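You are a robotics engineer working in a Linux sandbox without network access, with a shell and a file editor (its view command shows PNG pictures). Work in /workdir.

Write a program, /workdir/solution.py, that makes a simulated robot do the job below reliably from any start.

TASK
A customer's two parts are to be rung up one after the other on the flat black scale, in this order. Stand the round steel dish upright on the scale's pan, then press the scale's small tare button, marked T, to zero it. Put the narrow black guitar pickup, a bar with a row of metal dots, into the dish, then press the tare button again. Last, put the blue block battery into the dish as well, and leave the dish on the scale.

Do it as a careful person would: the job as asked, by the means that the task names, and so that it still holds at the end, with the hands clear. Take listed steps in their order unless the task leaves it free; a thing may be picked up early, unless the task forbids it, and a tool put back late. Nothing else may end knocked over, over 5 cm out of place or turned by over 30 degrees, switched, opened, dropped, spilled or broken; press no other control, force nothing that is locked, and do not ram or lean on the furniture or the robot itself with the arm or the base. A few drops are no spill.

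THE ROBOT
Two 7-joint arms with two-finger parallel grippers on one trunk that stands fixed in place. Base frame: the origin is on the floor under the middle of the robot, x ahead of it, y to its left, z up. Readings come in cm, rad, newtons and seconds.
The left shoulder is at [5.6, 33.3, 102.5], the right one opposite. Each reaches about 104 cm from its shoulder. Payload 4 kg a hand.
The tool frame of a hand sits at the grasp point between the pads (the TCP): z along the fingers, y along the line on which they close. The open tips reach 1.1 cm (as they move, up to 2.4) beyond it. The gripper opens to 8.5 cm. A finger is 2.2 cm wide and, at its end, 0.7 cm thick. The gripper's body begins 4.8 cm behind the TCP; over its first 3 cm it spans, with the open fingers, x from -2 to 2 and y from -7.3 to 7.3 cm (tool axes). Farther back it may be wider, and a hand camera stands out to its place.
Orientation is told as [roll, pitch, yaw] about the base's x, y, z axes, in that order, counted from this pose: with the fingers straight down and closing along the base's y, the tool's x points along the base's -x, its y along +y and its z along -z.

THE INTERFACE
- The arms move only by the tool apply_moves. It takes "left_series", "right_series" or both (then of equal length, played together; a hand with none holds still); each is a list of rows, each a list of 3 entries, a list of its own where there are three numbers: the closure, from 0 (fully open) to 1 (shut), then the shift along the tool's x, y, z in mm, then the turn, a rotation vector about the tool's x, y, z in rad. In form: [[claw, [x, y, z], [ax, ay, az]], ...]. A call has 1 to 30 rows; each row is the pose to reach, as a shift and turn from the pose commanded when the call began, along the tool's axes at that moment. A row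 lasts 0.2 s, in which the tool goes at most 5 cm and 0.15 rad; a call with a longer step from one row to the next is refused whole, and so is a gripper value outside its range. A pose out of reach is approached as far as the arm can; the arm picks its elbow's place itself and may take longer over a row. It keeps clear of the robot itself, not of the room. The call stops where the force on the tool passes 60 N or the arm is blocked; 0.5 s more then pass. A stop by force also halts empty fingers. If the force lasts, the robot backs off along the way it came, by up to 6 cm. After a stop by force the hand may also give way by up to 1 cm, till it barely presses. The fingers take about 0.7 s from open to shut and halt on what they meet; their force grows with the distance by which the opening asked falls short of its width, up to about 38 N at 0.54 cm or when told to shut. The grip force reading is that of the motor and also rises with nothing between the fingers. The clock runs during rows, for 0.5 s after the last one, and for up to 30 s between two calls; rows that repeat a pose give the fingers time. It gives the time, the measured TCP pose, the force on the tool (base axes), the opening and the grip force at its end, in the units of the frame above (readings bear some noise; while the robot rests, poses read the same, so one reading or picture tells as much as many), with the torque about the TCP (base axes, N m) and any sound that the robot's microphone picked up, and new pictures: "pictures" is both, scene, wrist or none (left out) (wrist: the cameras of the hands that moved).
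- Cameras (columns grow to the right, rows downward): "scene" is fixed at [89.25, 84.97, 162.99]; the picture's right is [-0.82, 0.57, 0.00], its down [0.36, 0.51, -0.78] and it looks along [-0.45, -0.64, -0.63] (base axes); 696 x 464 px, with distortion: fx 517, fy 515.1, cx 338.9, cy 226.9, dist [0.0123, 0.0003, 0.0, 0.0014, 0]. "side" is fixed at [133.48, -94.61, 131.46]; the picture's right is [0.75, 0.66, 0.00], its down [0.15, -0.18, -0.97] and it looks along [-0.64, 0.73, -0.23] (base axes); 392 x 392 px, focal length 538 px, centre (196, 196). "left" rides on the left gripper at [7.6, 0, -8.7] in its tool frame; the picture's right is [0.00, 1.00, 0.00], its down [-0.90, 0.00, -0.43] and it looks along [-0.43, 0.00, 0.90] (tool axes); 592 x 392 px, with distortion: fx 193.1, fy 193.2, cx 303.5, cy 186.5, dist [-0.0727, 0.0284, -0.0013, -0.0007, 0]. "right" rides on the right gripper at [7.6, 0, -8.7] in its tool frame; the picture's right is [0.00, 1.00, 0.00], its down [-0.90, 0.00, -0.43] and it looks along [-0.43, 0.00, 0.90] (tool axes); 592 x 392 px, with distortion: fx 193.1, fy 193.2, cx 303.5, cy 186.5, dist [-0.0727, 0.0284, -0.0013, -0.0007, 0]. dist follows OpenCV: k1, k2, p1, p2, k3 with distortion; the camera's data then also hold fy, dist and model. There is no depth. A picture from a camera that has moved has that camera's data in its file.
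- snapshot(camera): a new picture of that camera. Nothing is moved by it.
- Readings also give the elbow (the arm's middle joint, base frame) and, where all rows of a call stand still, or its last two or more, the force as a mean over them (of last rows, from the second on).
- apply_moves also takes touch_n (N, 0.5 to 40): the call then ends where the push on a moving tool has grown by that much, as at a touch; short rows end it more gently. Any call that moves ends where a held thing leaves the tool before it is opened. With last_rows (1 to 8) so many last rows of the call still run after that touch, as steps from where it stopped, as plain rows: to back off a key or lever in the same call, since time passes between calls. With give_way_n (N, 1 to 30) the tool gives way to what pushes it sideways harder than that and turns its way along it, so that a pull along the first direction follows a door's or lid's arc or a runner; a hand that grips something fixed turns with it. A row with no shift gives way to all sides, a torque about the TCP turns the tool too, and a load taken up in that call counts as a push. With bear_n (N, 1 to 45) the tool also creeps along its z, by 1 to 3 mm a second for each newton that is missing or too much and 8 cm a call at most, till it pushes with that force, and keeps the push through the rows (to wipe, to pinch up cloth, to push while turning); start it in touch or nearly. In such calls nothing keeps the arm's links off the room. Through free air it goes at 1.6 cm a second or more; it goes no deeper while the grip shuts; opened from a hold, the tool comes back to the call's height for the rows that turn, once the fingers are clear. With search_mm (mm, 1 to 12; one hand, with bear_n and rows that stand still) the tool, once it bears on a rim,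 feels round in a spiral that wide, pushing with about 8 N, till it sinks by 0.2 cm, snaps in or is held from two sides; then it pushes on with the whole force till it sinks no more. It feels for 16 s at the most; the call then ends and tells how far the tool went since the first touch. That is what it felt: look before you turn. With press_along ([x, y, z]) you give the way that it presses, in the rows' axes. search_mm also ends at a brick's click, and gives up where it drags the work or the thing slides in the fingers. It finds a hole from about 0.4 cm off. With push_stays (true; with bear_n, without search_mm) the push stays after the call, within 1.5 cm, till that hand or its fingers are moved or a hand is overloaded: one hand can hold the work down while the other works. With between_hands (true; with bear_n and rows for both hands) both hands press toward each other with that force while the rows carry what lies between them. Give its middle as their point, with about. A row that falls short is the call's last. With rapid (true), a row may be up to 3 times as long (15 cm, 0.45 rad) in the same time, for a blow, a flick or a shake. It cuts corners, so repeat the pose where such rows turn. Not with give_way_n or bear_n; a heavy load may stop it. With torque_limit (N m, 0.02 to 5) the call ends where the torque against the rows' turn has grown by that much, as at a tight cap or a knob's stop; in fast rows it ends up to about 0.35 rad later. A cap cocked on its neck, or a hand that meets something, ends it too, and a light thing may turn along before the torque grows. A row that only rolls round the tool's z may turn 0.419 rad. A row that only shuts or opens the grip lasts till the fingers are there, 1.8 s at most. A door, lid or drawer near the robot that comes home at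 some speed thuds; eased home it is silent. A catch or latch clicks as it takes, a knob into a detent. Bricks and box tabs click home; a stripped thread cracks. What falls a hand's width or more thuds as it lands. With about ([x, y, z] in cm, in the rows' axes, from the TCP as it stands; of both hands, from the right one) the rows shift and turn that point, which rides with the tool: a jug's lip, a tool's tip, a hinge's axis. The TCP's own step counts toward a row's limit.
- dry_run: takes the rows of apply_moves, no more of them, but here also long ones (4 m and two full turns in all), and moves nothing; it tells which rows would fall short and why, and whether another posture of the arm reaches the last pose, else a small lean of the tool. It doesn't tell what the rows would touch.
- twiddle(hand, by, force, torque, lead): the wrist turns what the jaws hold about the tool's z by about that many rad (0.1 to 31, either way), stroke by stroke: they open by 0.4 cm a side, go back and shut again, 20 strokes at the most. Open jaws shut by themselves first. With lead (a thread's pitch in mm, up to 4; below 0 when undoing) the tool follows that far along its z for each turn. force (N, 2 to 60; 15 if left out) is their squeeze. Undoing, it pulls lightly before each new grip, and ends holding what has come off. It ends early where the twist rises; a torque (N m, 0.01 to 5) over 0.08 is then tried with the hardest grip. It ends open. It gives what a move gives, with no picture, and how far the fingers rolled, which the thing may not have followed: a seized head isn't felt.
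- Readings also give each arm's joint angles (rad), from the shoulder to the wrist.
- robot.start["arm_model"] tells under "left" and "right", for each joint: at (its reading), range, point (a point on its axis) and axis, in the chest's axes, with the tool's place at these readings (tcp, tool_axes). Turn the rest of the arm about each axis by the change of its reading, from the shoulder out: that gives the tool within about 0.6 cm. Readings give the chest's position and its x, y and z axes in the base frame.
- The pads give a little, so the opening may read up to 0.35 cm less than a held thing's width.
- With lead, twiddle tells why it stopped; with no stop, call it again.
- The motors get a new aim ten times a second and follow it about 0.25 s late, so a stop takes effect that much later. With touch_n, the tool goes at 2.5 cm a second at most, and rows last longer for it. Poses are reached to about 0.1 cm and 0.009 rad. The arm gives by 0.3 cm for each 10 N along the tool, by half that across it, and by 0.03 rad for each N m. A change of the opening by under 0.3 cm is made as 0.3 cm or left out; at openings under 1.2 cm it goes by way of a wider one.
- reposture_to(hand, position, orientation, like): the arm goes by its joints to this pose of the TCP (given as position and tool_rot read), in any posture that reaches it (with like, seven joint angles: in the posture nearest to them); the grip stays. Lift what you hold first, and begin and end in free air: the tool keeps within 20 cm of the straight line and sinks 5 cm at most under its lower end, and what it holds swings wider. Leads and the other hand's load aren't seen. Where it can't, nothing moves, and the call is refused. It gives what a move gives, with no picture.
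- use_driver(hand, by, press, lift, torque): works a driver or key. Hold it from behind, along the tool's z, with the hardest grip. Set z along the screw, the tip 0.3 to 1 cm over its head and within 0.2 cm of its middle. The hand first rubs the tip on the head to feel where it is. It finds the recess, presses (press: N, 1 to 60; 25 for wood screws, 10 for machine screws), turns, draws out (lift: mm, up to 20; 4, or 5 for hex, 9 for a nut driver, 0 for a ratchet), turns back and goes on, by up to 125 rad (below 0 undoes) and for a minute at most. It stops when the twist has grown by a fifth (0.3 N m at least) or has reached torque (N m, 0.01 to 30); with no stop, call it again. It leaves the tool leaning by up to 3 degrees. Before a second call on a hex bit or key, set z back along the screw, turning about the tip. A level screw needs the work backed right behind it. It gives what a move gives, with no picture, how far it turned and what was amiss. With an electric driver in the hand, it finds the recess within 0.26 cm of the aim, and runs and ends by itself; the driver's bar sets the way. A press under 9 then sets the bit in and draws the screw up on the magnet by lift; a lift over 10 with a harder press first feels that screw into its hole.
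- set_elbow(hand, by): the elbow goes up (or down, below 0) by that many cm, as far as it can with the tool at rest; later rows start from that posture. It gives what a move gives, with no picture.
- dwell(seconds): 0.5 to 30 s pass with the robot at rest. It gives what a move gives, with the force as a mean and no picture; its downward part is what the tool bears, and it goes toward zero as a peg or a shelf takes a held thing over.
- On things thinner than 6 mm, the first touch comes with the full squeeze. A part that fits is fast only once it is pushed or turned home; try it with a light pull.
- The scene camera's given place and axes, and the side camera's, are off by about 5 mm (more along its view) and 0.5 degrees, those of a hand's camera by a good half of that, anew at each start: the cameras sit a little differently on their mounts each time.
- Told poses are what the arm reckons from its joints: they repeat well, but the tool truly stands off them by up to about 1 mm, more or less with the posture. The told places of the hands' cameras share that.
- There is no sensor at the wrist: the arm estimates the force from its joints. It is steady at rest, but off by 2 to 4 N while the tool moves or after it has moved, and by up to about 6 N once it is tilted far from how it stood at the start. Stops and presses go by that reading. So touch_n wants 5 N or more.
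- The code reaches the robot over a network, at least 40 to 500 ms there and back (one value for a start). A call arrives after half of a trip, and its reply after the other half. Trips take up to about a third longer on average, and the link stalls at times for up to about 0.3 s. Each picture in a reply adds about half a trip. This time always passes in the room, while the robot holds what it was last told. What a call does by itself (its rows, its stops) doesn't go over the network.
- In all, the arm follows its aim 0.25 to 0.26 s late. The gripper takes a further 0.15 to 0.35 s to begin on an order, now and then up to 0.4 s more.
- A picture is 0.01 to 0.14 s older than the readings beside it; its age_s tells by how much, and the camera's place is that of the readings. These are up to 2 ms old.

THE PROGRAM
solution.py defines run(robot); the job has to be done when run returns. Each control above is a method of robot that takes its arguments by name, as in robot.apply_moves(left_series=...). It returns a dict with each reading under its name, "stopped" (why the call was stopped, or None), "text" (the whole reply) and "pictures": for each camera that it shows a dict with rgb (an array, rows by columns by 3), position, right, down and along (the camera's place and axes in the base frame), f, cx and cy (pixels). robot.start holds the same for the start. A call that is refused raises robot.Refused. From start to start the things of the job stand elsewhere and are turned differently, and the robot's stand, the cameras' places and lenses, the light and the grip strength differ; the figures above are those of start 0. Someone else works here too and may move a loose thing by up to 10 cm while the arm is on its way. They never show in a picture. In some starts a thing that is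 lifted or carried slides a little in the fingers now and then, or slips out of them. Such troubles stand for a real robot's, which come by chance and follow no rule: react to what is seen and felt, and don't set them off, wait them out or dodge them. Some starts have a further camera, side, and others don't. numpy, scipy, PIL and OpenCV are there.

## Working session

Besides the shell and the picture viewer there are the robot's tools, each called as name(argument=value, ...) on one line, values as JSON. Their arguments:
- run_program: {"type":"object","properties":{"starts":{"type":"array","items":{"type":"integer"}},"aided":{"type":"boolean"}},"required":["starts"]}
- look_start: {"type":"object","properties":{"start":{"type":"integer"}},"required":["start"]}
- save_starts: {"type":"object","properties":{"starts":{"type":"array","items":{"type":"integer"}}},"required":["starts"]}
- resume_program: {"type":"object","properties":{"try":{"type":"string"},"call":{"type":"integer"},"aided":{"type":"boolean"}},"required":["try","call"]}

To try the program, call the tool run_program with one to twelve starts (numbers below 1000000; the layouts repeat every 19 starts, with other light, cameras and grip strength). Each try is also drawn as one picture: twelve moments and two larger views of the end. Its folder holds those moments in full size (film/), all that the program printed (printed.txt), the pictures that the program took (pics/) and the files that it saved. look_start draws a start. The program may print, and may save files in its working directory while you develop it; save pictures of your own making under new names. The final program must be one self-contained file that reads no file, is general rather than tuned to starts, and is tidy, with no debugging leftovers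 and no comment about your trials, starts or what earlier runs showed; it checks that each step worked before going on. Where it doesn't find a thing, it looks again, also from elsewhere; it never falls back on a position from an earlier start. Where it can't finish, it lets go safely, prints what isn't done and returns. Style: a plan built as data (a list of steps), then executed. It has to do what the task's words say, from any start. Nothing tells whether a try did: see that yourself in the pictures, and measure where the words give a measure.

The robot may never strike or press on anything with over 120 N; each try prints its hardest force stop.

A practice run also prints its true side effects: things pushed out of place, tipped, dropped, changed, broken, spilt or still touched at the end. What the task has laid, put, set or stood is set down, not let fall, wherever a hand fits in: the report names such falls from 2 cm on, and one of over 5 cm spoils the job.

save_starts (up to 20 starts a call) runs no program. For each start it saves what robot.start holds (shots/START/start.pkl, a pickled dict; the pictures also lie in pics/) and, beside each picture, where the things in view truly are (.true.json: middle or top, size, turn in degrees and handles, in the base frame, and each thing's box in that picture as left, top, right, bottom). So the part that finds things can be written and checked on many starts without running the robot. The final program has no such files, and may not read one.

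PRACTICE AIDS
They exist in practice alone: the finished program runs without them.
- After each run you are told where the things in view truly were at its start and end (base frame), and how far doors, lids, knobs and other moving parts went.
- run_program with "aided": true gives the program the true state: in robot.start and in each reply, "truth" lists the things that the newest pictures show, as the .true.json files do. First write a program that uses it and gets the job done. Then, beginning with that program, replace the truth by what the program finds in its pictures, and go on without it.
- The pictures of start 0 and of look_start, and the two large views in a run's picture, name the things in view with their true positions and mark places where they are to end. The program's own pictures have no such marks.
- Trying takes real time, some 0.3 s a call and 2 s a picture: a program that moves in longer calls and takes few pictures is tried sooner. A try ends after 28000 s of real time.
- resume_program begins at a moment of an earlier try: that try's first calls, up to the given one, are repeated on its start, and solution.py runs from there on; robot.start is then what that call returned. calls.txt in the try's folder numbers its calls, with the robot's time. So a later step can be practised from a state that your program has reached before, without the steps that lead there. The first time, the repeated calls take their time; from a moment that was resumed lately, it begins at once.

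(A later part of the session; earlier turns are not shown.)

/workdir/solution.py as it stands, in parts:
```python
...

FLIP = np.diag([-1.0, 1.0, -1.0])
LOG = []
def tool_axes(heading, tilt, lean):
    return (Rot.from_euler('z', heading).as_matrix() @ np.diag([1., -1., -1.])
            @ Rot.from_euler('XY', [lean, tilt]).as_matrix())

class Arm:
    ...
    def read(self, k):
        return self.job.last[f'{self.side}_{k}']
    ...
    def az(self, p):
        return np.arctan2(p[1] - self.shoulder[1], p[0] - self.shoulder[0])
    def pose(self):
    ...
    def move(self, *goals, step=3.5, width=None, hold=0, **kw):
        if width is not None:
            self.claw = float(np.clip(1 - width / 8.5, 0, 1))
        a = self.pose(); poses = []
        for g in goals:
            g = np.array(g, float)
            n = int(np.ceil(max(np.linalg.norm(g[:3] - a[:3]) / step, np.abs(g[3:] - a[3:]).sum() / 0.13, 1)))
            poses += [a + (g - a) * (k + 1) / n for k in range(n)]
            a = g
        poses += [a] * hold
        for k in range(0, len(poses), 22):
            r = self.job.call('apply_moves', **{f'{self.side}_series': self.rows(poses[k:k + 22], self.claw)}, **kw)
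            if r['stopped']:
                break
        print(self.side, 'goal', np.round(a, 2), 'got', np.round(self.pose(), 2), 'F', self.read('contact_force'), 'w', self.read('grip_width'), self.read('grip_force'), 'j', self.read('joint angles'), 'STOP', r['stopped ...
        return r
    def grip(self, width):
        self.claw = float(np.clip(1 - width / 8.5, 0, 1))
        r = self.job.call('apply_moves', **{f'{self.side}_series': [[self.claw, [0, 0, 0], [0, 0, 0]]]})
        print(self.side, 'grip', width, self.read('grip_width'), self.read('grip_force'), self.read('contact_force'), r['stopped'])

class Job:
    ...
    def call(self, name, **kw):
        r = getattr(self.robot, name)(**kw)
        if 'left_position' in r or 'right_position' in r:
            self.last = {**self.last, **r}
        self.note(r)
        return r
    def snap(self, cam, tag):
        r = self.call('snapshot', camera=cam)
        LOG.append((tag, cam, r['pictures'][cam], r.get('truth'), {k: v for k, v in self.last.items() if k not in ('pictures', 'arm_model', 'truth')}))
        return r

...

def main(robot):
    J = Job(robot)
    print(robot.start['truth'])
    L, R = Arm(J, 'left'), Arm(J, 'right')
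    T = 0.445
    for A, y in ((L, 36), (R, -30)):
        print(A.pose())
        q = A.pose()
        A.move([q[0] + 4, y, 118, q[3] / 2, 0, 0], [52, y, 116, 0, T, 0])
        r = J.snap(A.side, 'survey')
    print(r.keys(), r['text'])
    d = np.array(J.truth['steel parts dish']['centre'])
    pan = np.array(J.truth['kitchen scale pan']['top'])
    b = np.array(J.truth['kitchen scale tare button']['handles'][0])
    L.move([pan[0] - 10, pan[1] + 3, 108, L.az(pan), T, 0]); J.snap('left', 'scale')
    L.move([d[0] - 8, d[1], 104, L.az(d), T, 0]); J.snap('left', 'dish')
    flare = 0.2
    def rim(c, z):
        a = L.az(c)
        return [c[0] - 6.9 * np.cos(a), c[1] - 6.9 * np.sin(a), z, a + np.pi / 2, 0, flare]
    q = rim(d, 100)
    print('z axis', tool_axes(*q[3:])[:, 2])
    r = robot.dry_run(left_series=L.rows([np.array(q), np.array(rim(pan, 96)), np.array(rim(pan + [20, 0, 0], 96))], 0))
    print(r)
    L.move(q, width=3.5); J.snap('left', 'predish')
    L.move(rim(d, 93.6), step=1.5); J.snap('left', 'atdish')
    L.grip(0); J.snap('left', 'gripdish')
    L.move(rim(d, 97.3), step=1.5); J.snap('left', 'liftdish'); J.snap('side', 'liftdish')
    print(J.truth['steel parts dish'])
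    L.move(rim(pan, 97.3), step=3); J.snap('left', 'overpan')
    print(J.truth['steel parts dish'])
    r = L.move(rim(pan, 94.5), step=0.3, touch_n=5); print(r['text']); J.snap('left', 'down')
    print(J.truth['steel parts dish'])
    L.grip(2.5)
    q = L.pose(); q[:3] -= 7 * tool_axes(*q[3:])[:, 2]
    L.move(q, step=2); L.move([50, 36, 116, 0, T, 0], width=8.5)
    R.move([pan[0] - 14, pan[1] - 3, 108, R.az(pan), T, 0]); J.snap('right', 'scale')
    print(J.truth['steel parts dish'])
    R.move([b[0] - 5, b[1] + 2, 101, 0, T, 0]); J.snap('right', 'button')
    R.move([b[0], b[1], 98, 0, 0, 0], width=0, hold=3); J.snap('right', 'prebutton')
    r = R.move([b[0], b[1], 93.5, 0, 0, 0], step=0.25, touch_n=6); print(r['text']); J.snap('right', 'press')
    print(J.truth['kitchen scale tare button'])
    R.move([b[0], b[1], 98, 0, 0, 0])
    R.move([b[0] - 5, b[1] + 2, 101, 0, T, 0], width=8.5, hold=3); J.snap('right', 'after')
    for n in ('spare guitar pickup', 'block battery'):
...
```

View /workdir/view/log.png

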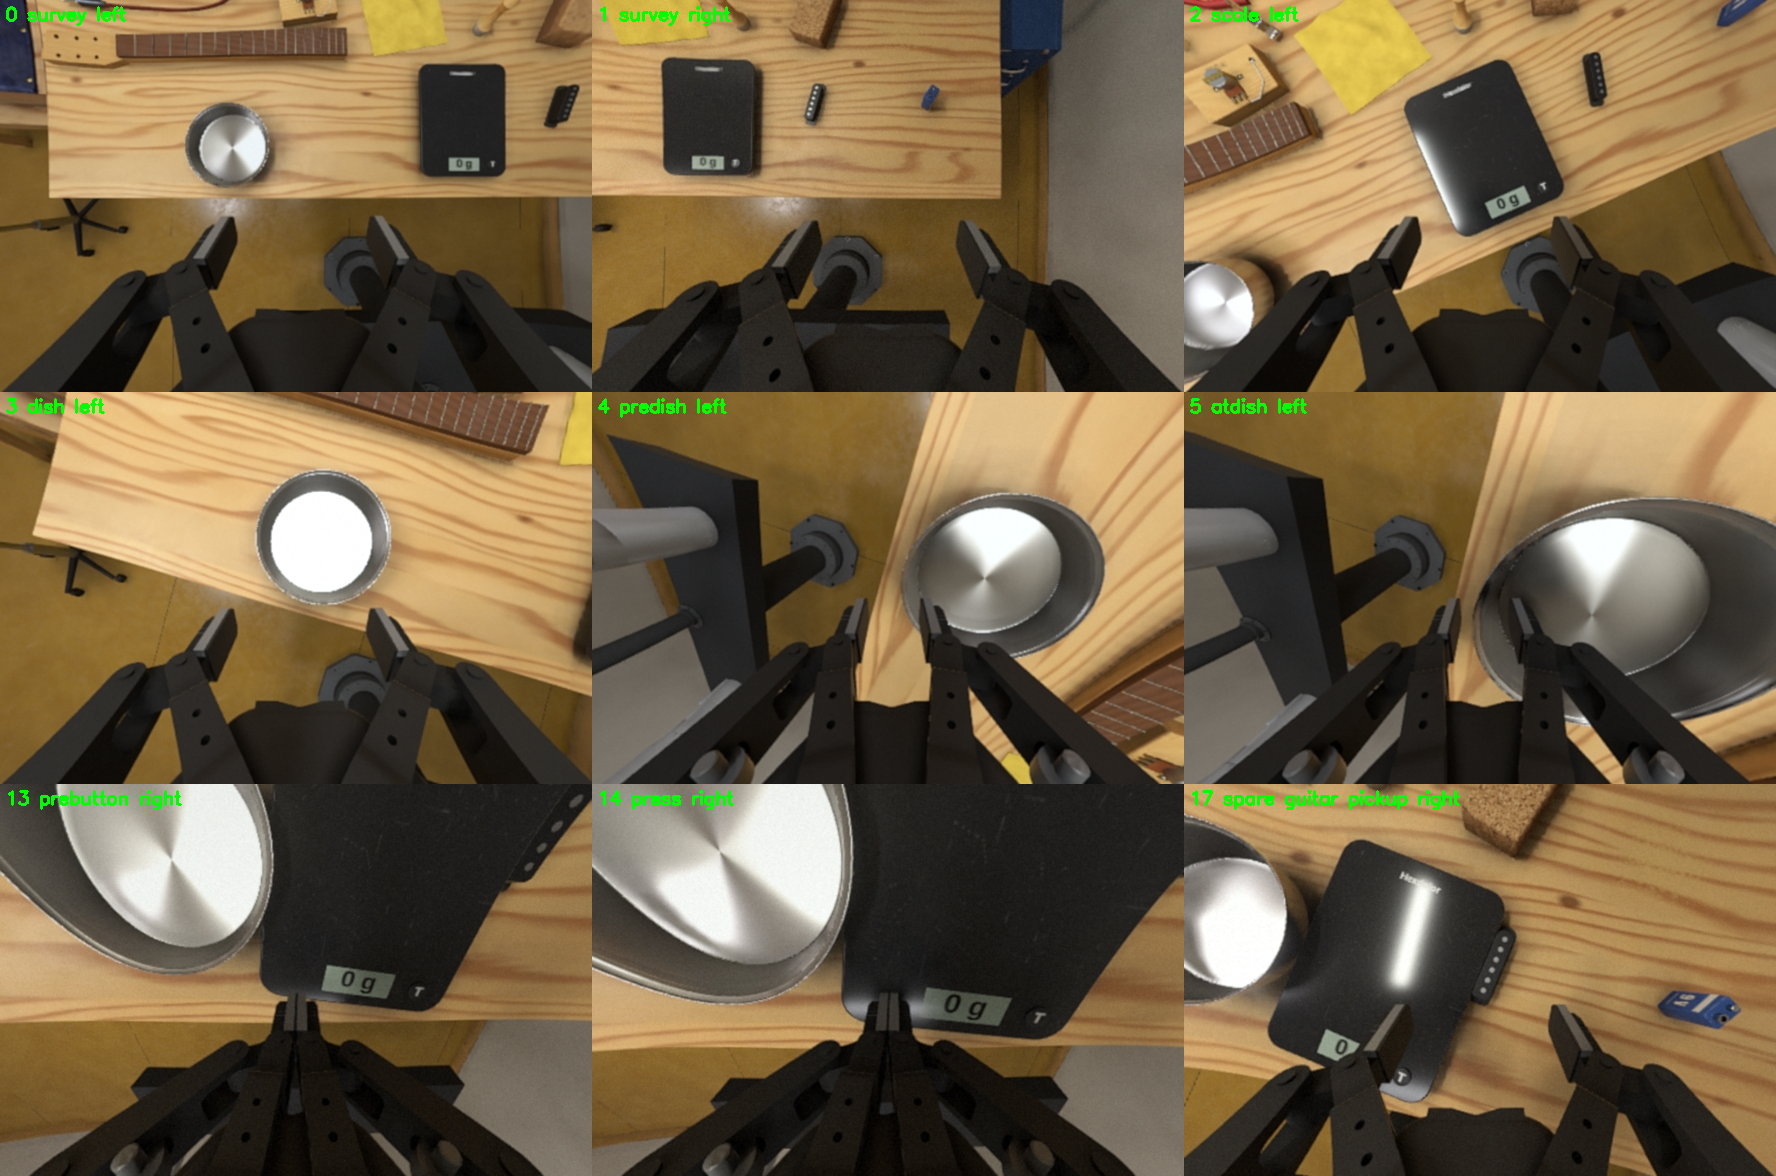

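```bash
cd /workdir; python3 - <<'E'
s=open('solution.py').read()
lib=s[:s.index('def main(robot):')].replace("FLIP = np","np.set_printoptions(suppress=True, linewidth=200)\nFLIP = np").replace("'STOP', r['stopped'])","'STOP', (r['stopped'] or '')[:70])")
open('dev_lib.txt','w').write(lib)
open('solution.py','w').write(lib+'''
def main(robot):
    J = Job(robot)
    L, R = Arm(J, 'left'), Arm(J, 'right')
    T = 0.445
    for A, y in ((L, 36), (R, -30)):
        q = A.pose()
        A.move([q[0] + 4, y, 118, q[3] / 2, 0, 0], [52, y, 116, 0, T, 0])
    d = np.array(J.truth['steel parts dish']['centre'])
    pan = np.array(J.truth['kitchen scale pan']['top'])
    b = np.array(J.truth['kitchen scale tare button']['handles'][0])
    a = L.az(d); u = np.array([np.cos(a), np.sin(a), 0])
    L.move([d[0], d[1], 99, a + np.pi / 2, 0, 0], width=0)
    for r in (0, 3, 4.5, 5.3, 10):
        c = d - r * u
        L.move([c[0], c[1], 98, a + np.pi / 2, 0, 0], [c[0], c[1], 95.5, a + np.pi / 2, 0, 0], step=1.5)
        L.move([c[0], c[1], 91.5, a + np.pi / 2, 0, 0], step=0.2, touch_n=5)
        print('probe', r, L.pose()[2] - 2.4)
        L.move([c[0], c[1], 98, a + np.pi / 2, 0, 0])
    def rim(c, z, flare):
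        a = L.az(c)
        return [c[0] - 6.9 * np.cos(a), c[1] - 6.9 * np.sin(a), z, a + np.pi / 2, 0, -flare]
    for flare, z in ((0.0, 94.3), (0.15, 94.3), (0.25, 94.3), (0.15, 93.7)):
        J.snap('scene', 'x')
        d = np.array(J.truth['steel parts dish']['centre'])
        print('=====', flare, z)
        L.move(rim(d, 99, flare), width=3.5)
        L.move(rim(d, z, flare), step=1.5)
        L.grip(0)
        L.move(rim(d, z + 5, flare), step=1.5); J.snap('side', 'liftdish')
        print(J.truth['steel parts dish'])
        J.call('dwell', seconds=3); J.snap('left', 'liftdish')
        print(J.truth['steel parts dish'], L.read('grip_width'), L.read('contact_force'), L.read('torque'))
        L.move(rim(d, z - 1, flare), step=0.3, touch_n=5)
        L.grip(3.5)
        L.move(rim(d, 99, flare))
''')
E
```

```text
(no output)
```

run_program(starts=[0], aided=true)

```text
start 0: the program ran to its end; ended at 116 s after 64 calls; force stops 0; side effects: none; picture: runs/003_start0/film.png
truly, at the start (base frame, cm): steel parts dish middle [62.6, 49.3, 92.2], turned -168.0 degrees; kitchen scale pan top [69.8, 5.0, 91.9], turned -90.0 degrees; kitchen scale tare button middle [59.4, -0.5, 92.0], slid to -0.0 (shut 0.0, open 0.2); spare guitar pickup middle [71.0, -14.8, 90.9], turned -15.0 degrees; block battery middle [71.3, -36.4, 92.5], turned 145.0 degrees
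truly, at the end (base frame, cm): steel parts dish middle [61.2, 48.0, 92.2], turned -178.0 degrees; kitchen scale pan top [69.8, 5.0, 91.9], turned -90.0 degrees; kitchen scale tare button middle [59.4, -0.5, 92.0], slid to -0.0 (shut 0.0, open 0.2); spare guitar pickup middle [71.0, -14.8, 90.9], turned -15.0 degrees; block battery middle [71.3, -36.4, 92.5], turned 145.0 degrees; loose guitar neck middle [82.4, 56.5, 91.2], turned -89.0 degrees; white jig wire middle [89.9, 31.3, 92.0], turned to 12.0 degrees (shut -8.0, open 22.0); potentiometer wiring jig middle [91.5, 35.0, 91.6], turned -81.0 degrees; spare machine head middle [97.9, 43.5, 91.7], turned -70.0 degrees; kitchen scale middle [68.0, 5.0, 91.0], turned -90.0 degrees
truly, parts that move: kitchen scale tare button slides from 0 (shut) to 2 (open) mm: -0 at the start, -0 to -0 on the way, -0 at the end; white jig wire turns from -8 (shut) to 22 (open) degrees: 12 at the start, 12 to 12 on the way, 12 at the end; red pliers handle turns from 0 (shut) to 32 (open) degrees: -0 at the start, -0 to -0 on the way, -0 at the end
3.47 0.1 j [-0.243, 0.415, 0.031, 1.717, -0.021, 0.764, -1.552] STOP 
left grip 0 0.32 33.5 [-1.6, 0.7, 4.2] None
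left goal [55.34 46.3  99.3   1.83  0.   -0.25] got [55.31 46.39 98.97  1.83 -0.   -0.23] F [-0.7, 0.4, -1.9] w 0.28 33.1 j [-0.243, 0.37, 0.037, 1.611, -0.023, 0.932, -1.541] STOP 
{'name': 'steel parts dish', 'centre': [61.9, 48.2, 96.2], 'size': [15.0, 14.6, 4.2], 'yaw': -178.0, 'tilt': 7, 'foot_top_z': [93.0, 99.3]}
{'name': 'steel parts dish', 'centre': [61.9, 48.2, 96.2], 'size': [15.0, 14.6, 4.2], 'yaw': -178.0, 'tilt': 6, 'foot_top_z': [93.1, 99.3]} 0.28 [0.3, 1.0, -2.2] [-0.23, 0.37, -0.01]
left goal [55.34 46.3  93.3   1.83  0.   -0.25] got [55.39 46.33 95.04  1.84 -0.   -0.25] F [1.0, 1.0, -1.6] w 0.28 33.4 j [-0.237, 0.401, 0.044, 1.709, -0.03, 0.78, -1.543] STOP stopped in row 16 (left hand): the force on the tool changed by as muc
left grip 3.5 3.47 0.1 [-0.1, 0.8, -0.1] None
left goal [55.34 46.3  99.    1.83  0.   -0.25] got [55.31 46.33 98.96  1.84 -0.   -0.25] F [-0.7, 0.3, 0.8] w 3.47 0.0 j [-0.232, 0.358, 0.051, 1.637, -0.03, 0.899, -1.545] STOP 
===== 0.15 93.7
left goal [55.24 46.39 99.    1.84  0.   -0.15] got [55.18 46.36 99.05  1.83 -0.   -0.15] F [-0.5, 0.2, 1.3] w 3.47 0.0 j [-0.236, 0.415, 0.052, 1.524, -0.031, 1.054, -1.534] STOP 
left goal [55.24 46.39 93.7   1.84  0.   -0.15] got [55.28 46.38 93.58  1.84  0.   -0.15] F [0.6, -0.5, 1.3] w 3.47 0.1 j [-0.225, 0.471, 0.061, 1.625, -0.035, 0.894, -1.543] STOP 
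left grip 0 0.53 35.2 [-2.0, -0.5, 8.4] None
left goal [55.24 46.39 98.7   1.84  0.   -0.15] got [55.21 46.38 97.94  1.83 -0.   -0.11] F [0.7, 0.0, -0.8] w 0.28 33.4 j [-0.223, 0.45, 0.068, 1.501, -0.037, 1.08, -1.536] STOP 
{'name': 'steel parts dish', 'centre': [61.6, 48.1, 93.0], 'size': [15.0, 14.6, 4.2], 'yaw': -178.0, 'tilt': 12, 'foot_top_z': [89.1, 97.0]}
{'name': 'steel parts dish', 'centre': [61.7, 48.1, 93.0], 'size': [15.0, 14.6, 4.2], 'yaw': -178.0, 'tilt': 12, 'foot_top_z': [89.1, 97.0]} 0.28 [0.7, -0.2, -0.3] [-0.01, 0.26, -0.3]
left goal [55.24 46.39 92.7   1.84  0.   -0.15] got [55.17 46.41 97.74  1.83 -0.   -0.12] F [-0.2, 0.4, 0.6] w 0.28 32.9 j [-0.223, 0.447, 0.07, 1.513, -0.037, 1.065, -1.534] STOP stopped in row 3 (left hand): the force on the tool changed by as much
left grip 3.5 3.47 0.1 [-0.1, 0.7, 1.0] None
left goal [55.24 46.39 99.    1.84  0.   -0.15] got [55.28 46.31 99.    1.83  0.   -0.15] F [-0.7, 1.0, 0.3] w 3.47 0.0 j [-0.215, 0.417, 0.072, 1.524, -0.031, 1.052, -1.543] STOP
```

```bash
cd /workdir; cut -c1-260 runs/003_start0/printed.txt
```

```text
left goal [ 52.    36.   116.     0.     0.44   0.  ] got [ 52.    35.96 115.98  -0.     0.45   0.  ] F [0.1, -0.2, -0.1] w 8.51 0.1 j [-0.424, 0.045, -0.347, 1.548, -0.023, 1.108, 0.087] STOP 
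right goal [ 52.   -30.   116.     0.     0.44   0.  ] got [ 51.98 -29.98 115.88  -0.     0.45   0.  ] F [0.9, -1.0, 0.5] w 8.51 0.0 j [0.333, 0.026, 0.258, 1.569, 0.028, 1.103, -0.086] STOP 
left goal [62.6  49.3  99.    1.85  0.    0.  ] got [62.66 49.18 98.9   1.85  0.    0.  ] F [0.1, 0.3, 0.2] w 0.0 29.4 j [-0.3, 0.723, -0.047, 0.983, 0.033, 1.438, -1.59] STOP 
left goal [62.6  49.3  95.5   1.85  0.    0.  ] got [62.54 49.33 95.56  1.85  0.    0.  ] F [0.6, 0.7, -0.2] w 0.0 30.2 j [-0.321, 0.74, -0.086, 1.061, 0.061, 1.342, -1.604] STOP 
left goal [62.6  49.3  91.5   1.85  0.    0.  ] got [62.54 49.31 93.85  1.85  0.    0.  ] F [0.4, 1.1, 1.8] w 0.0 28.0 j [-0.321, 0.75, -0.08, 1.096, 0.059, 1.297, -1.604] STOP stopped in row 12 (left hand): the force on the tool changed by as muc
probe 0 91.44999999999999
left goal [62.6  49.3  98.    1.85  0.    0.  ] got [62.64 49.32 98.01  1.85 -0.    0.  ] F [0.2, 0.2, -0.4] w 0.0 30.0 j [-0.318, 0.731, -0.077, 1.0, 0.049, 1.415, -1.595] STOP 
left goal [59.72 48.47 95.5   1.85  0.    0.  ] got [59.71 48.44 95.53  1.86 -0.    0.  ] F [0.2, 0.0, -0.6] w 0.0 29.4 j [-0.321, 0.665, -0.072, 1.203, 0.044, 1.276, -1.604] STOP 
left goal [59.72 48.47 91.5   1.85  0.    0.  ] got [59.74 48.47 93.85  1.86 -0.    0.  ] F [-1.1, 0.9, 1.3] w 0.0 29.7 j [-0.319, 0.679, -0.068, 1.234, 0.042, 1.232, -1.604] STOP stopped in row 11 (left hand): the force on the tool changed by as muc
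probe 3 91.44999999999999
left goal [59.72 48.47 98.    1.85  0.    0.  ] got [59.69 48.39 98.03  1.85  0.   -0.01] F [1.7, -0.3, -0.3] w 0.0 29.3 j [-0.312, 0.641, -0.061, 1.164, 0.04, 1.332, -1.595] STOP 
left goal [58.28 48.05 95.5   1.85  0.    0.  ] got [58.3  48.14 95.43  1.85 -0.    0.  ] F [0.3, 0.5, 0.9] w 0.0 30.3 j [-0.318, 0.63, -0.059, 1.269, 0.035, 1.244, -1.588] STOP 
left goal [58.28 48.05 91.5   1.85  0.    0.  ] got [58.32 48.13 93.89  1.85 -0.   -0.  ] F [-0.2, 1.4, 0.8] w 0.0 29.9 j [-0.314, 0.641, -0.054, 1.304, 0.035, 1.196, -1.59] STOP stopped in row 11 (left hand): the force on the tool changed by as muc
probe 4.5 91.49
left goal [58.28 48.05 98.    1.85  0.    0.  ] got [58.23 48.   97.93  1.85 -0.    0.  ] F [0.1, 0.8, -1.3] w 0.0 29.5 j [-0.309, 0.609, -0.049, 1.225, 0.028, 1.309, -1.587] STOP 
left goal [57.51 47.83 95.5   1.85  0.    0.  ] got [57.53 47.89 95.53  1.86  0.01  0.  ] F [-0.7, 0.5, 0.1] w 0.0 29.3 j [-0.302, 0.614, -0.04, 1.297, 0.03, 1.239, -1.597] STOP 
left goal [57.51 47.83 91.5   1.85  0.    0.  ] got [57.65 47.87 93.92  1.85  0.01  0.  ] F [1.3, 1.7, 2.3] w 0.0 29.2 j [-0.302, 0.628, -0.038, 1.325, 0.03, 1.194, -1.59] STOP stopped in row 11 (left hand): the force on the tool changed by as muc
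probe 5.3 91.52
left goal [57.51 47.83 98.    1.85  0.    0.  ] got [57.34 47.81 97.95  1.85 -0.   -0.  ] F [0.1, -0.1, -0.4] w 0.0 30.1 j [-0.304, 0.585, -0.035, 1.269, 0.019, 1.288, -1.58] STOP 
left goal [52.99 46.53 95.5   1.85  0.    0.  ] got [52.98 46.48 95.5   1.86 -0.    0.  ] F [0.6, 1.5, 1.5] w 0.0 29.7 j [-0.302, 0.504, -0.03, 1.491, 0.014, 1.148, -1.587] STOP 
left goal [52.99 46.53 91.5   1.85  0.    0.  ] got [53.06 46.54 92.48  1.85 -0.    0.  ] F [0.3, -0.4, 1.6] w 0.0 30.2 j [-0.3, 0.538, -0.024, 1.539, 0.012, 1.066, -1.578] STOP stopped in row 19 (left hand): the force on the tool changed by as muc
probe 10 90.08
left goal [52.99 46.53 98.    1.85  0.    0.  ] got [52.93 46.58 98.02  1.85  0.   -0.  ] F [0.1, -0.6, -0.4] w 0.0 29.9 j [-0.291, 0.475, -0.016, 1.45, 0.01, 1.211, -1.574] STOP 
===== 0.0 94.3
left goal [55.77 47.3  99.    1.85  0.   -0.  ] got [55.81 47.25 98.9   1.85 -0.    0.  ] F [-0.8, 1.0, -0.2] w 3.47 0.0 j [-0.288, 0.541, -0.01, 1.311, 0.003, 1.292, -1.571] STOP 
left goal [55.77 47.3  94.3   1.85  0.   -0.  ] got [55.68 47.29 94.32  1.85 -0.    0.  ] F [-0.7, 1.8, 0.1] w 3.47 0.1 j [-0.286, 0.578, -0.003, 1.401, 0.0, 1.166, -1.566] STOP 
left grip 0 1.03 37.6 [-1.7, 0.5, 6.2] None
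left goal [55.77 47.3  99.3   1.85  0.   -0.  ] got [55.7  47.17 98.8   1.85  0.    0.03] F [-1.3, -0.2, 0.8] w 0.44 35.5 j [-0.274, 0.56, 0.005, 1.283, 0.002, 1.33, -1.567] STOP 
{'name': 'steel parts dish', 'centre': [62.0, 48.7, 93.1], 'size': [15.0, 14.6, 4.2], 'yaw': -172.0, 'tilt': 13, 'foot_top_z': [89.3, 96.8]}
{'name': 'steel parts dish', 'centre': [62.1, 48.7, 93.1], 'size': [15.0, 14.6, 4.2], 'yaw': -172.0, 'tilt': 13, 'foot_top_z': [89.4, 96.8]} 0.44 [-1.2, 0.6, -0.7] [0.05, 0.18, -0.04]
left goal [55.77 47.3  93.3   1.85  0.   -0.  ] got [55.74 47.24 96.39  1.85  0.    0.02] F [-1.2, 0.0, 1.6] w 0.48 35.2 j [-0.274, 0.569, 0.009, 1.344, -0.002, 1.246, -1.564] STOP stopped in row 10 (left hand): the force on the tool changed by as muc
left grip 3.5 3.47 0.0 [-0.9, -0.2, 1.0] None
left goal [55.77 47.3  99.    1.85  0.   -0.  ] got [55.77 47.34 99.    1.85 -0.   -0.  ] F [0.4, 1.5, -0.8] w 3.47 0.0 j [-0.278, 0.536, 0.012, 1.314, -0.009, 1.288, -1.562] STOP 
===== 0.15 94.3
left goal [56.05 46.95 99.    1.84  0.   -0.15] got [56.12 46.9  98.99  1.84 -0.   -0.15] F [-1.1, 0.5, 1.0] w 3.47 0.0 j [-0.271, 0.44, 0.007, 1.487, -0.007, 1.065, -1.559] STOP 
left goal [56.05 46.95 94.3   1.84  0.   -0.15] got [56.02 46.94 94.32  1.85 -0.   -0.15] F [-0.3, 0.5, 1.2] w 3.47 0.0 j [-0.265, 0.483, 0.014, 1.576, -0.01, 0.932, -1.562] STOP 
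left grip 0 0.53 35.5 [-0.7, 3.4, 5.1] None
left goal [56.05 46.95 99.3   1.84  0.   -0.15] got [56.02 46.71 98.89  1.83  0.   -0.11] F [-1.5, 0.1, -2.6] w 0.32 34.2 j [-0.257, 0.461, 0.021, 1.452, -0.01, 1.115, -1.555] STOP 
{'name': 'steel parts dish', 'centre': [62.4, 48.1, 95.1], 'size': [15.0, 14.6, 4.2], 'yaw': -177.0, 'tilt': 14, 'foot_top_z': [91.0, 99.1]}
{'name': 'steel parts dish', 'centre': [62.4, 48.1, 95.1], 'size': [15.0, 14.6, 4.2], 'yaw': -177.0, 'tilt': 14, 'foot_top_z': [91.1, 99.1]} 0.32 [0.2, 0.7, -1.7] [-0.09, 0.35, -0.07]
left goal [56.05 46.95 93.3   1.84  0.   -0.15] got [56.04 46.82 96.41  1.83 -0.   -0.14] F [0.8, 0.2, -2.9] w 0.32 33.2 j [-0.26, 0.466, 0.023, 1.531, -0.017, 1.004, -1.546] STOP stopped in row 11 (left hand): the force on the tool changed by as muc
left grip 3.5 3.47 0.2 [-0.4, 0.4, -0.3] None
left goal [56.05 46.95 99.    1.84  0.   -0.15] got [56.07 46.9  99.02  1.85  0.   -0.15] F [-1.1, 1.1, -0.8] w 3.47 0.0 j [-0.248, 0.442, 0.035, 1.484, -0.012, 1.072, -1.567] STOP 
===== 0.25 94.3
left goal [55.34 46.3  99.    1.83  0.   -0.25] got [55.3  46.33 99.04  1.83  0.   -0.25] F [0.2, 0.2, 0.5] w 3.47 0.1 j [-0.248, 0.36, 0.026, 1.634, -0.014, 0.902, -1.555] STOP 
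left goal [55.34 46.3  94.3   1.83  0.   -0.25] got [55.39 46.22 94.22  1.83 -0.   -0.25] F [0.1, -0.1, 1.9] w 3.47 0.1 j [-0.243, 0.415, 0.031, 1.717, -0.021, 0.764, -1.552] STOP 
left grip 0 0.32 33.5 [-1.6, 0.7, 4.2] None
left goal [55.34 46.3  99.3   1.83  0.   -0.25] got [55.31 46.39 98.97  1.83 -0.   -0.23] F [-0.7, 0.4, -1.9] w 0.28 33.1 j [-0.243, 0.37, 0.037, 1.611, -0.023, 0.932, -1.541] STOP 
{'name': 'steel parts dish', 'centre': [61.9, 48.2, 96.2], 'size': [15.0, 14.6, 4.2], 'yaw': -178.0, 'tilt': 7, 'foot_top_z': [93.0, 99.3]}
{'name': 'steel parts dish', 'centre': [61.9, 48.2, 96.2], 'size': [15.0, 14.6, 4.2], 'yaw': -178.0, 'tilt': 6, 'foot_top_z': [93.1, 99.3]} 0.28 [0.3, 1.0, -2.2] [-0.23, 0.37, -0.01]
left goal [55.34 46.3  93.3   1.83  0.   -0.25] got [55.39 46.33 95.04  1.84 -0.   -0.25] F [1.0, 1.0, -1.6] w 0.28 33.4 j [-0.237, 0.401, 0.044, 1.709, -0.03, 0.78, -1.543] STOP stopped in row 16 (left hand): the force on the tool changed by as muc
left grip 3.5 3.47 0.1 [-0.1, 0.8, -0.1] None
left goal [55.34 46.3  99.    1.83  0.   -0.25] got [55.31 46.33 98.96  1.84 -0.   -0.25] F [-0.7, 0.3, 0.8] w 3.47 0.0 j [-0.232, 0.358, 0.051, 1.637, -0.03, 0.899, -1.545] STOP 
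===== 0.15 93.7
left goal [55.24 46.39 99.    1.84  0.   -0.15] got [55.18 46.36 99.05  1.83 -0.   -0.15] F [-0.5, 0.2, 1.3] w 3.47 0.0 j [-0.236, 0.415, 0.052, 1.524, -0.031, 1.054, -1.534] STOP 
left goal [55.24 46.39 93.7   1.84  0.   -0.15] got [55.28 46.38 93.58  1.84  0.   -0.15] F [0.6, -0.5, 1.3] w 3.47 0.1 j [-0.225, 0.471, 0.061, 1.625, -0.035, 0.894, -1.543] STOP 
left grip 0 0.53 35.2 [-2.0, -0.5, 8.4] None
left goal [55.24 46.39 98.7   1.84  0.   -0.15] got [55.21 46.38 97.94  1.83 -0.   -0.11] F [0.7, 0.0, -0.8] w 0.28 33.4 j [-0.223, 0.45, 0.068, 1.501, -0.037, 1.08, -1.536] STOP 
{'name': 'steel parts dish', 'centre': [61.6, 48.1, 93.0], 'size': [15.0, 14.6, 4.2], 'yaw': -178.0, 'tilt': 12, 'foot_top_z': [89.1, 97.0]}
{'name': 'steel parts dish', 'centre': [61.7, 48.1, 93.0], 'size': [15.0, 14.6, 4.2], 'yaw': -178.0, 'tilt': 12, 'foot_top_z': [89.1, 97.0]} 0.28 [0.7, -0.2, -0.3] [-0.01, 0.26, -0.3]
left goal [55.24 46.39 92.7   1.84  0.   -0.15] got [55.17 46.41 97.74  1.83 -0.   -0.12] F [-0.2, 0.4, 0.6] w 0.28 32.9 j [-0.223, 0.447, 0.07, 1.513, -0.037, 1.065, -1.534] STOP stopped in row 3 (left hand): the force on the tool changed by as much
left grip 3.5 3.47 0.1 [-0.1, 0.7, 1.0] None
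left goal [55.24 46.39 99.    1.84  0.   -0.15] got [55.28 46.31 99.    1.83  0.   -0.15] F [-0.7, 1.0, 0.3] w 3.47 0.0 j [-0.215, 0.417, 0.072, 1.524, -0.031, 1.052, -1.543] STOP 
```

```bash
cd /workdir; python3 - <<'E'
lib=open('dev_lib.txt').read()
open('solution.py','w').write(lib+'''
def main(robot):
    J = Job(robot)
    L, R = Arm(J, 'left'), Arm(J, 'right')
    T = 0.445
    for A, y in ((L, 36), (R, -30)):
        q = A.pose()
        A.move([q[0] + 4, y, 118, q[3] / 2, 0, 0], [52, y, 116, 0, T, 0])
        J.snap(A.side, 'survey')
    def rim(c, z, flare):
        a = L.az(c)
        return np.array([c[0] - 7.2 * np.cos(a), c[1] - 7.2 * np.sin(a), z, a + np.pi / 2, 0, -flare])
    for flare, z in ((0.3, 94.3), (0.35, 94.3), (0.4, 94.3), (0.33, 94.1)):
        d = np.array(J.truth['steel parts dish']['centre'])
        print('=====', flare, z, d)
        q = rim(d, z, flare); up = np.r_[-5 * tool_axes(*q[3:])[:, 2], 0, 0, 0]
        L.move(q + up, width=3.5)
        L.move(q, step=1.5)
        L.grip(0)
        L.move(rim(d, z + 4, flare), step=1.5); J.snap('left', 'liftdish')
        print('LIFT', J.truth['steel parts dish'], L.pose(), L.read('grip_width'), L.read('contact_force'))
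        L.move(rim(d + [0, 15, 0], z + 4, flare), rim(d, z + 4, flare), step=3); J.snap('left', 'liftdish')
        print('CARRY', J.truth['steel parts dish'], L.pose(), L.read('grip_width'), L.read('contact_force'))
        L.move(rim(d, z - 1, flare), step=0.3, touch_n=5)
        L.grip(3.5)
        L.move(q + up)
        J.snap('left', 'x')
''')
E
```

```text
(no output)
```

run_program(starts=[0,1,2], aided=true)

```text
start 0: the program ran to its end; ended at 89 s after 50 calls; force stops 0; side effects: none; picture: runs/004_start0/film.png
truly, at the start (base frame, cm): steel parts dish middle [62.6, 49.3, 92.2], turned -168.0 degrees; kitchen scale pan top [69.8, 5.0, 91.9], turned -90.0 degrees; kitchen scale tare button middle [59.4, -0.5, 92.0], slid to -0.0 (shut 0.0, open 0.2); spare guitar pickup middle [71.0, -14.8, 90.9], turned -15.0 degrees; block battery middle [71.3, -36.4, 92.5], turned 145.0 degrees
truly, at the end (base frame, cm): steel parts dish middle [67.4, 50.4, 92.2], turned -151.0 degrees; kitchen scale pan top [69.8, 5.0, 91.9], turned -90.0 degrees; kitchen scale tare button middle [59.4, -0.5, 92.0], slid to -0.0 (shut 0.0, open 0.2); spare guitar pickup middle [71.0, -14.8, 90.9], turned -15.0 degrees; block battery middle [71.3, -36.4, 92.5], turned 145.0 degrees; loose guitar neck middle [82.4, 56.5, 91.2], turned -89.0 degrees; white jig wire middle [89.9, 31.3, 92.0], turned to 12.0 degrees (shut -8.0, open 22.0); potentiometer wiring jig middle [91.5, 35.0, 91.6], turned -81.0 degrees; spare machine head middle [97.9, 43.5, 91.7], turned -70.0 degrees; spare machine head middle [100.7, 40.3, 91.7], turned 50.0 degrees; guitar lead plug middle [91.0, 78.2, 90.7], turned 31.0 degrees; kitchen scale middle [68.0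, 5.0, 91.0], turned -90.0 degrees
truly, parts that move: kitchen scale tare button slides from 0 (shut) to 2 (open) mm: -0 at the start, -0 to -0 on the way, -0 at the end; white jig wire turns from -8 (shut) to 22 (open) degrees: 12 at the start, 12 to 12 on the way, 12 at the end; red pliers handle turns from 0 (shut) to 32 (open) degrees: -0 at the start, -0 to -0 on the way, -0 at the end
ol; the comman
CARRY {'name': 'steel parts dish', 'centre': [67.5, 50.4, 92.2], 'size': [15.0, 14.6, 4.2], 'yaw': -153.0, 'tilt': 0, 'foot_top_z': [90.1, 94.3]} [60.35       53.83       98.34        1.94059265 -0.         -0.398     ] 0.0 [0.3, 0.7, -0.7]
left goal [59.98 41.04 93.3   1.72  0.   -0.4 ] got [60.16 48.93 96.57  1.85  0.   -0.4 ] F [-1.2, -0.9, 1.7] w 0.0 30.1 j [-0.326, 0.422, -0.052, 1.677, 0.031, 0.639, -1.587] STOP stopped in row 20 (left hand): the force on the tool changed by as muc
left grip 3.5 3.47 0.1 [-0.6, 0.5, 0.7] None
left goal [58.05 40.75 98.91  1.72  0.   -0.4 ] got [58.   40.79 98.9   1.72  0.   -0.4 ] F [-1.0, 1.3, 1.0] w 3.47 0.1 j [-0.215, 0.318, -0.084, 1.752, 0.049, 0.677, -1.609] STOP 
===== 0.33 94.1 [67.4 50.6 92.2]
left goal [58.92 48.17 98.83  1.85  0.   -0.33] got [58.98 48.11 98.83  1.85 -0.   -0.33] F [-0.9, 0.3, 0.5] w 3.47 0.1 j [-0.298, 0.403, -0.024, 1.595, 0.014, 0.813, -1.581] STOP 
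left goal [60.48 48.62 94.1   1.85  0.   -0.33] got [60.52 48.63 94.07  1.85 -0.   -0.33] F [0.0, 0.0, 0.6] w 3.47 0.1 j [-0.291, 0.49, -0.014, 1.625, 0.012, 0.698, -1.578] STOP 
left grip 0 0.28 32.8 [1.8, 1.3, 0.4] None
left goal [60.48 48.62 98.1   1.85  0.   -0.33] got [60.41 48.59 98.12  1.85  0.   -0.32] F [-0.1, -0.1, -1.9] w 0.28 33.2 j [-0.309, 0.447, -0.042, 1.55, 0.028, 0.822, -1.592] STOP 
LIFT {'name': 'steel parts dish', 'centre': [67.3, 50.4, 96.0], 'size': [15.0, 14.6, 4.2], 'yaw': -151.0, 'tilt': 1, 'foot_top_z': [93.7, 98.4]} [60.41       48.59       98.12        1.84992321  0.00210906 -0.32299933] 0.28 [-0.1, -0.1, -1.9]
left goal [60.48 48.62 98.1   1.85  0.   -0.33] got [60.46 48.57 98.01  1.85  0.   -0.33] F [-0.8, 0.9, -2.5] w 0.28 33.8 j [-0.307, 0.447, -0.038, 1.557, 0.024, 0.81, -1.585] STOP 
CARRY {'name': 'steel parts dish', 'centre': [67.4, 50.2, 96.1], 'size': [15.0, 14.6, 4.2], 'yaw': -151.0, 'tilt': 1, 'foot_top_z': [93.8, 98.3]} [60.46       48.57       98.01        1.84591207  0.00211263 -0.32799932] 0.28 [-0.8, 0.9, -2.5]
left goal [60.48 48.62 93.1   1.85  0.   -0.33] got [60.54 48.61 94.16  1.85 -0.   -0.34] F [-1.0, 0.3, -0.7] w 0.28 33.8 j [-0.305, 0.485, -0.031, 1.632, 0.017, 0.686, -1.578] STOP stopped in row 16 (left hand): the force on the tool changed by as muc
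left grip 3.5 3.47 0.1 [0.1, -0.4, 1.3] None
left goal [58.92 48.17 98.83  1.85  0.   -0.33] got [58.9  48.19 98.82  1.85 -0.   -0.33] F [-0.9, -0.5, 0.1] w 3.47 0.0 j [-0.298, 0.403, -0.023, 1.599, 0.012, 0.812, -1.58] STOP

start 1: the program ran to its end; ended at 76 s after 50 calls; force stops 0; side effects: none; picture: runs/004_start1/film.png
truly, at the start (base frame, cm): steel parts dish middle [64.6, 22.3, 92.2], turned -160.0 degrees; kitchen scale pan top [69.8, 0.0, 91.9], turned -90.0 degrees; kitchen scale tare button middle [59.4, -5.5, 92.0], slid to -0.0 (shut 0.0, open 0.2); spare guitar pickup middle [75.0, -17.5, 90.9], turned 31.0 degrees; block battery middle [60.2, -46.7, 92.5], turned 114.0 degrees; kitchen scale middle [68.0, 0.0, 91.0], turned -90.0 degrees
truly, at the end (base frame, cm): steel parts dish middle [64.7, 22.8, 92.2], turned -151.0 degrees; kitchen scale pan top [69.8, 0.0, 91.9], turned -90.0 degrees; kitchen scale tare button middle [59.4, -5.5, 92.0], slid to -0.0 (shut 0.0, open 0.2); spare guitar pickup middle [75.0, -17.5, 90.9], turned 31.0 degrees; block battery middle [60.2, -46.7, 92.5], turned 114.0 degrees; kitchen scale middle [68.0, 0.0, 91.0], turned -90.0 degrees; white jig wire middle [89.9, 26.3, 92.0], turned to 12.0 degrees (shut -8.0, open 22.0); loose guitar neck middle [82.4, 51.5, 91.2], turned -89.0 degrees; potentiometer wiring jig middle [91.5, 30.0, 91.6], turned -81.0 degrees; yellow polishing cloth middle [90.3, 10.7, 90.2], its own corners [[81.3, 16.6, 90.2], [84.2, 1.4, 90.3], [99.0, 5.3, 90.4], [96.3, 19.8, 90.3]], 97% lying open; felt wax dauber middle [87.0, -5.0, 93.1], turned -90.0 degrees; spare machine head middle [98.6, 23.0, 91.7], turned -150.0 degrees; sanding block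 middle [88.0, -20.0, 91.6], turned -18.0 degrees; spare machine head middle [97.9, 38.5, 91.7], turned -70.0 degrees
truly, parts that move: kitchen scale tare button slides from 0 (shut) to 2 (open) mm: -0 at the start, -0 to -0 on the way, -0 at the end; white jig wire turns from -8 (shut) to 22 (open) degrees: 12 at the start, 12 to 12 on the way, 12 at the end
0.649, -1.433] STOP 
CARRY {'name': 'steel parts dish', 'centre': [64.7, 22.8, 96.6], 'size': [15.0, 14.6, 4.2], 'yaw': -151.0, 'tilt': 3, 'foot_top_z': [93.9, 99.3]} [57.51       24.05       98.26        1.39688732  0.00434835 -0.40299659] 0.28 [-0.9, -0.4, -0.7]
left goal [57.51 24.03 93.3   1.4   0.   -0.4 ] got [57.47 24.02 94.1   1.4  -0.   -0.4 ] F [-1.5, -0.6, 1.1] w 0.28 34.1 j [0.346, 0.368, 0.236, 1.866, -0.199, 0.52, -1.386] STOP stopped in row 16 (left hand): the force on the tool changed by as muc
left grip 3.5 3.48 0.0 [-0.4, -0.8, 1.9] None
left goal [55.59 24.37 98.91  1.4   0.   -0.4 ] got [55.6  24.34 98.94  1.4  -0.   -0.4 ] F [-1.8, -1.4, 1.5] w 3.48 0.0 j [0.384, 0.262, 0.272, 1.84, -0.145, 0.648, -1.433] STOP 
===== 0.33 94.1 [64.8 22.8 92.2]
left goal [56.11 24.31 98.83  1.4   0.   -0.33] got [56.17 24.4  98.79  1.39  0.01 -0.32] F [0.5, -1.5, 2.0] w 3.48 0.0 j [0.379, 0.318, 0.279, 1.737, -0.136, 0.78, -1.442] STOP 
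left goal [57.71 24.03 94.1   1.4   0.   -0.33] got [57.66 24.03 94.01  1.4   0.   -0.33] F [-0.4, 0.3, -0.2] w 3.48 0.1 j [0.353, 0.407, 0.253, 1.777, -0.187, 0.649, -1.401] STOP 
left grip 0 0.28 34.3 [-0.4, 0.6, 0.0] None
left goal [57.71 24.03 98.1   1.4   0.   -0.33] got [57.69 24.07 98.15  1.4  -0.01 -0.32] F [0.3, -0.9, -2.6] w 0.28 34.4 j [0.363, 0.358, 0.272, 1.698, -0.164, 0.78, -1.422] STOP 
LIFT {'name': 'steel parts dish', 'centre': [64.7, 22.8, 96.1], 'size': [15.0, 14.6, 4.2], 'yaw': -151.0, 'tilt': 1, 'foot_top_z': [93.8, 98.4]} [57.69       24.07       98.15        1.39726626 -0.00527266 -0.32299582] 0.28 [0.3, -0.9, -2.6]
left goal [57.71 24.03 98.1   1.4   0.   -0.33] got [57.7  23.95 98.05  1.4   0.   -0.33] F [-0.8, 1.3, -0.5] w 0.28 34.4 j [0.377, 0.354, 0.279, 1.714, -0.157, 0.756, -1.435] STOP 
CARRY {'name': 'steel parts dish', 'centre': [64.7, 22.8, 96.1], 'size': [15.0, 14.6, 4.2], 'yaw': -151.0, 'tilt': 1, 'foot_top_z': [93.9, 98.3]} [57.7        23.95       98.05        1.39889641  0.00211772 -0.3349993 ] 0.28 [-0.8, 1.3, -0.5]
left goal [57.71 24.03 93.1   1.4   0.   -0.33] got [57.71 23.99 94.09  1.4   0.   -0.34] F [1.0, 0.6, 0.6] w 0.28 34.2 j [0.36, 0.401, 0.26, 1.785, -0.187, 0.634, -1.405] STOP stopped in row 17 (left hand): the force on the tool changed by as muc
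left grip 3.5 3.48 0.2 [-0.6, -0.6, 2.1] None
left goal [56.11 24.31 98.83  1.4   0.   -0.33] got [55.99 24.37 98.87  1.4   0.01 -0.34] F [1.2, -1.3, 0.6] w 3.48 0.1 j [0.393, 0.305, 0.29, 1.758, -0.138, 0.756, -1.447] STOP

start 2: the program ran to its end; ended at 80 s after 50 calls; force stops 0; side effects: none; picture: runs/004_start2/film.png
truly, at the start (base frame, cm): steel parts dish middle [54.8, 25.8, 92.2], turned 8.0 degrees; kitchen scale pan top [64.8, -5.0, 91.9], turned -90.0 degrees; kitchen scale tare button middle [54.4, -10.5, 92.0], slid to -0.0 (shut 0.0, open 0.2); spare guitar pickup middle [60.6, -19.6, 90.9], turned 45.0 degrees; block battery middle [72.4, -40.9, 92.5], turned -39.0 degrees; kitchen scale middle [63.0, -5.0, 91.0], turned -90.0 degrees
truly, at the end (base frame, cm): steel parts dish middle [55.5, 25.6, 92.2], turned 4.0 degrees; kitchen scale pan top [64.8, -5.0, 91.9], turned -90.0 degrees; kitchen scale tare button middle [54.4, -10.5, 92.0], slid to -0.0 (shut 0.0, open 0.2); spare guitar pickup middle [60.6, -19.6, 90.9], turned 45.0 degrees; block battery middle [72.4, -40.9, 92.5], turned -39.0 degrees; loose guitar neck middle [77.4, 46.5, 91.2], turned -89.0 degrees; kitchen scale middle [63.0, -5.0, 91.0], turned -90.0 degrees; white jig wire middle [84.9, 21.3, 92.0], turned to 12.0 degrees (shut -8.0, open 22.0); sanding block middle [83.0, -25.0, 91.6], turned -18.0 degrees; potentiometer wiring jig middle [86.5, 25.0, 91.6], turned -81.0 degrees; felt wax dauber middle [82.0, -10.0, 93.1], turned -90.0 degrees; yellow polishing cloth middle [85.3, 5.7, 90.2], its own corners [[76.3, 11.6, 90.2], [79.2, -3.6, 90.3], [94.0, 0.3, 90.4], [91.3, 14.8, 90.3]], 97% lying open
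truly, parts that move: kitchen scale tare button slides from 0 (shut) to 2 (open) mm: -0 at the start, -0 to -0 on the way, -0 at the end; white jig wire turns from -8 (shut) to 22 (open) degrees: 12 at the start, 12 to 12 on the way, 12 at the end
78, -1.569] STOP 
CARRY {'name': 'steel parts dish', 'centre': [55.5, 25.5, 96.2], 'size': [15.0, 14.6, 4.2], 'yaw': 4.0, 'tilt': 3, 'foot_top_z': [93.7, 98.8]} [48.07       26.63       98.33        1.41859265 -0.         -0.402     ] 0.28 [-0.7, -0.6, -1.7]
left goal [48.08 26.67 93.3   1.42  0.   -0.4 ] got [48.06 26.73 94.47  1.42  0.   -0.4 ] F [-0.7, -1.0, -0.5] w 0.28 29.6 j [0.119, 0.168, -0.026, 2.138, 0.005, 0.431, -1.571] STOP stopped in row 15 (left hand): the force on the tool changed by as muc
left grip 3.5 3.48 0.1 [-0.5, -0.4, 1.4] None
left goal [46.15 26.96 98.91  1.42  0.   -0.4 ] got [46.08 26.94 98.89  1.42 -0.   -0.41] F [-0.2, -0.3, -0.1] w 3.48 0.1 j [0.119, 0.047, -0.028, 2.101, 0.0, 0.586, -1.567] STOP 
===== 0.33 94.1 [55.6 25.6 92.2]
left goal [46.88 26.9  98.83  1.42  0.   -0.33] got [46.84 26.92 98.84  1.42  0.   -0.32] F [-0.6, -0.6, 0.8] w 3.48 0.0 j [0.122, 0.106, -0.024, 2.004, 0.005, 0.707, -1.569] STOP 
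left goal [48.48 26.66 94.1   1.42  0.   -0.33] got [48.53 26.66 94.03  1.43  0.   -0.33] F [0.0, -0.4, 0.4] w 3.48 0.2 j [0.131, 0.215, -0.017, 2.058, 0.009, 0.539, -1.583] STOP 
left grip 0 0.28 29.2 [0.0, -0.4, 0.9] None
left goal [48.48 26.66 98.1   1.42  0.   -0.33] got [48.47 26.68 98.12  1.42 -0.   -0.32] F [-1.1, -0.5, -2.9] w 0.28 29.4 j [0.124, 0.152, -0.019, 1.976, -0.005, 0.689, -1.56] STOP 
LIFT {'name': 'steel parts dish', 'centre': [55.5, 25.5, 96.1], 'size': [15.0, 14.6, 4.2], 'yaw': 4.0, 'tilt': 1, 'foot_top_z': [93.8, 98.4]} [48.47       26.68       98.12        1.42160349 -0.00316572 -0.32499848] 0.28 [-1.1, -0.5, -2.9]
left goal [48.48 26.66 98.1   1.42  0.   -0.33] got [48.46 26.61 98.1   1.42  0.   -0.33] F [0.7, -0.2, -1.5] w 0.28 29.5 j [0.14, 0.148, -0.007, 1.984, 0.002, 0.675, -1.567] STOP 
CARRY {'name': 'steel parts dish', 'centre': [55.5, 25.5, 96.2], 'size': [15.0, 14.6, 4.2], 'yaw': 4.0, 'tilt': 1, 'foot_top_z': [94.0, 98.4]} [48.46       26.61       98.1         1.41990089  0.00211625 -0.33299931] 0.28 [0.7, -0.2, -1.5]
left goal [48.48 26.66 93.1   1.42  0.   -0.33] got [48.5  26.72 94.09  1.42 -0.   -0.34] F [-0.8, -0.9, 0.1] w 0.28 28.8 j [0.138, 0.209, -0.003, 2.068, -0.003, 0.525, -1.562] STOP stopped in row 16 (left hand): the force on the tool changed by as muc
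left grip 3.5 3.48 0.0 [-0.9, -1.1, 1.5] None
left goal [46.88 26.9  98.83  1.42  0.   -0.33] got [46.82 26.88 98.8   1.42 -0.01 -0.33] F [0.6, -0.4, 0.8] w 3.48 0.0 j [0.138, 0.103, -0.002, 2.011, -0.012, 0.698, -1.555] STOP
```

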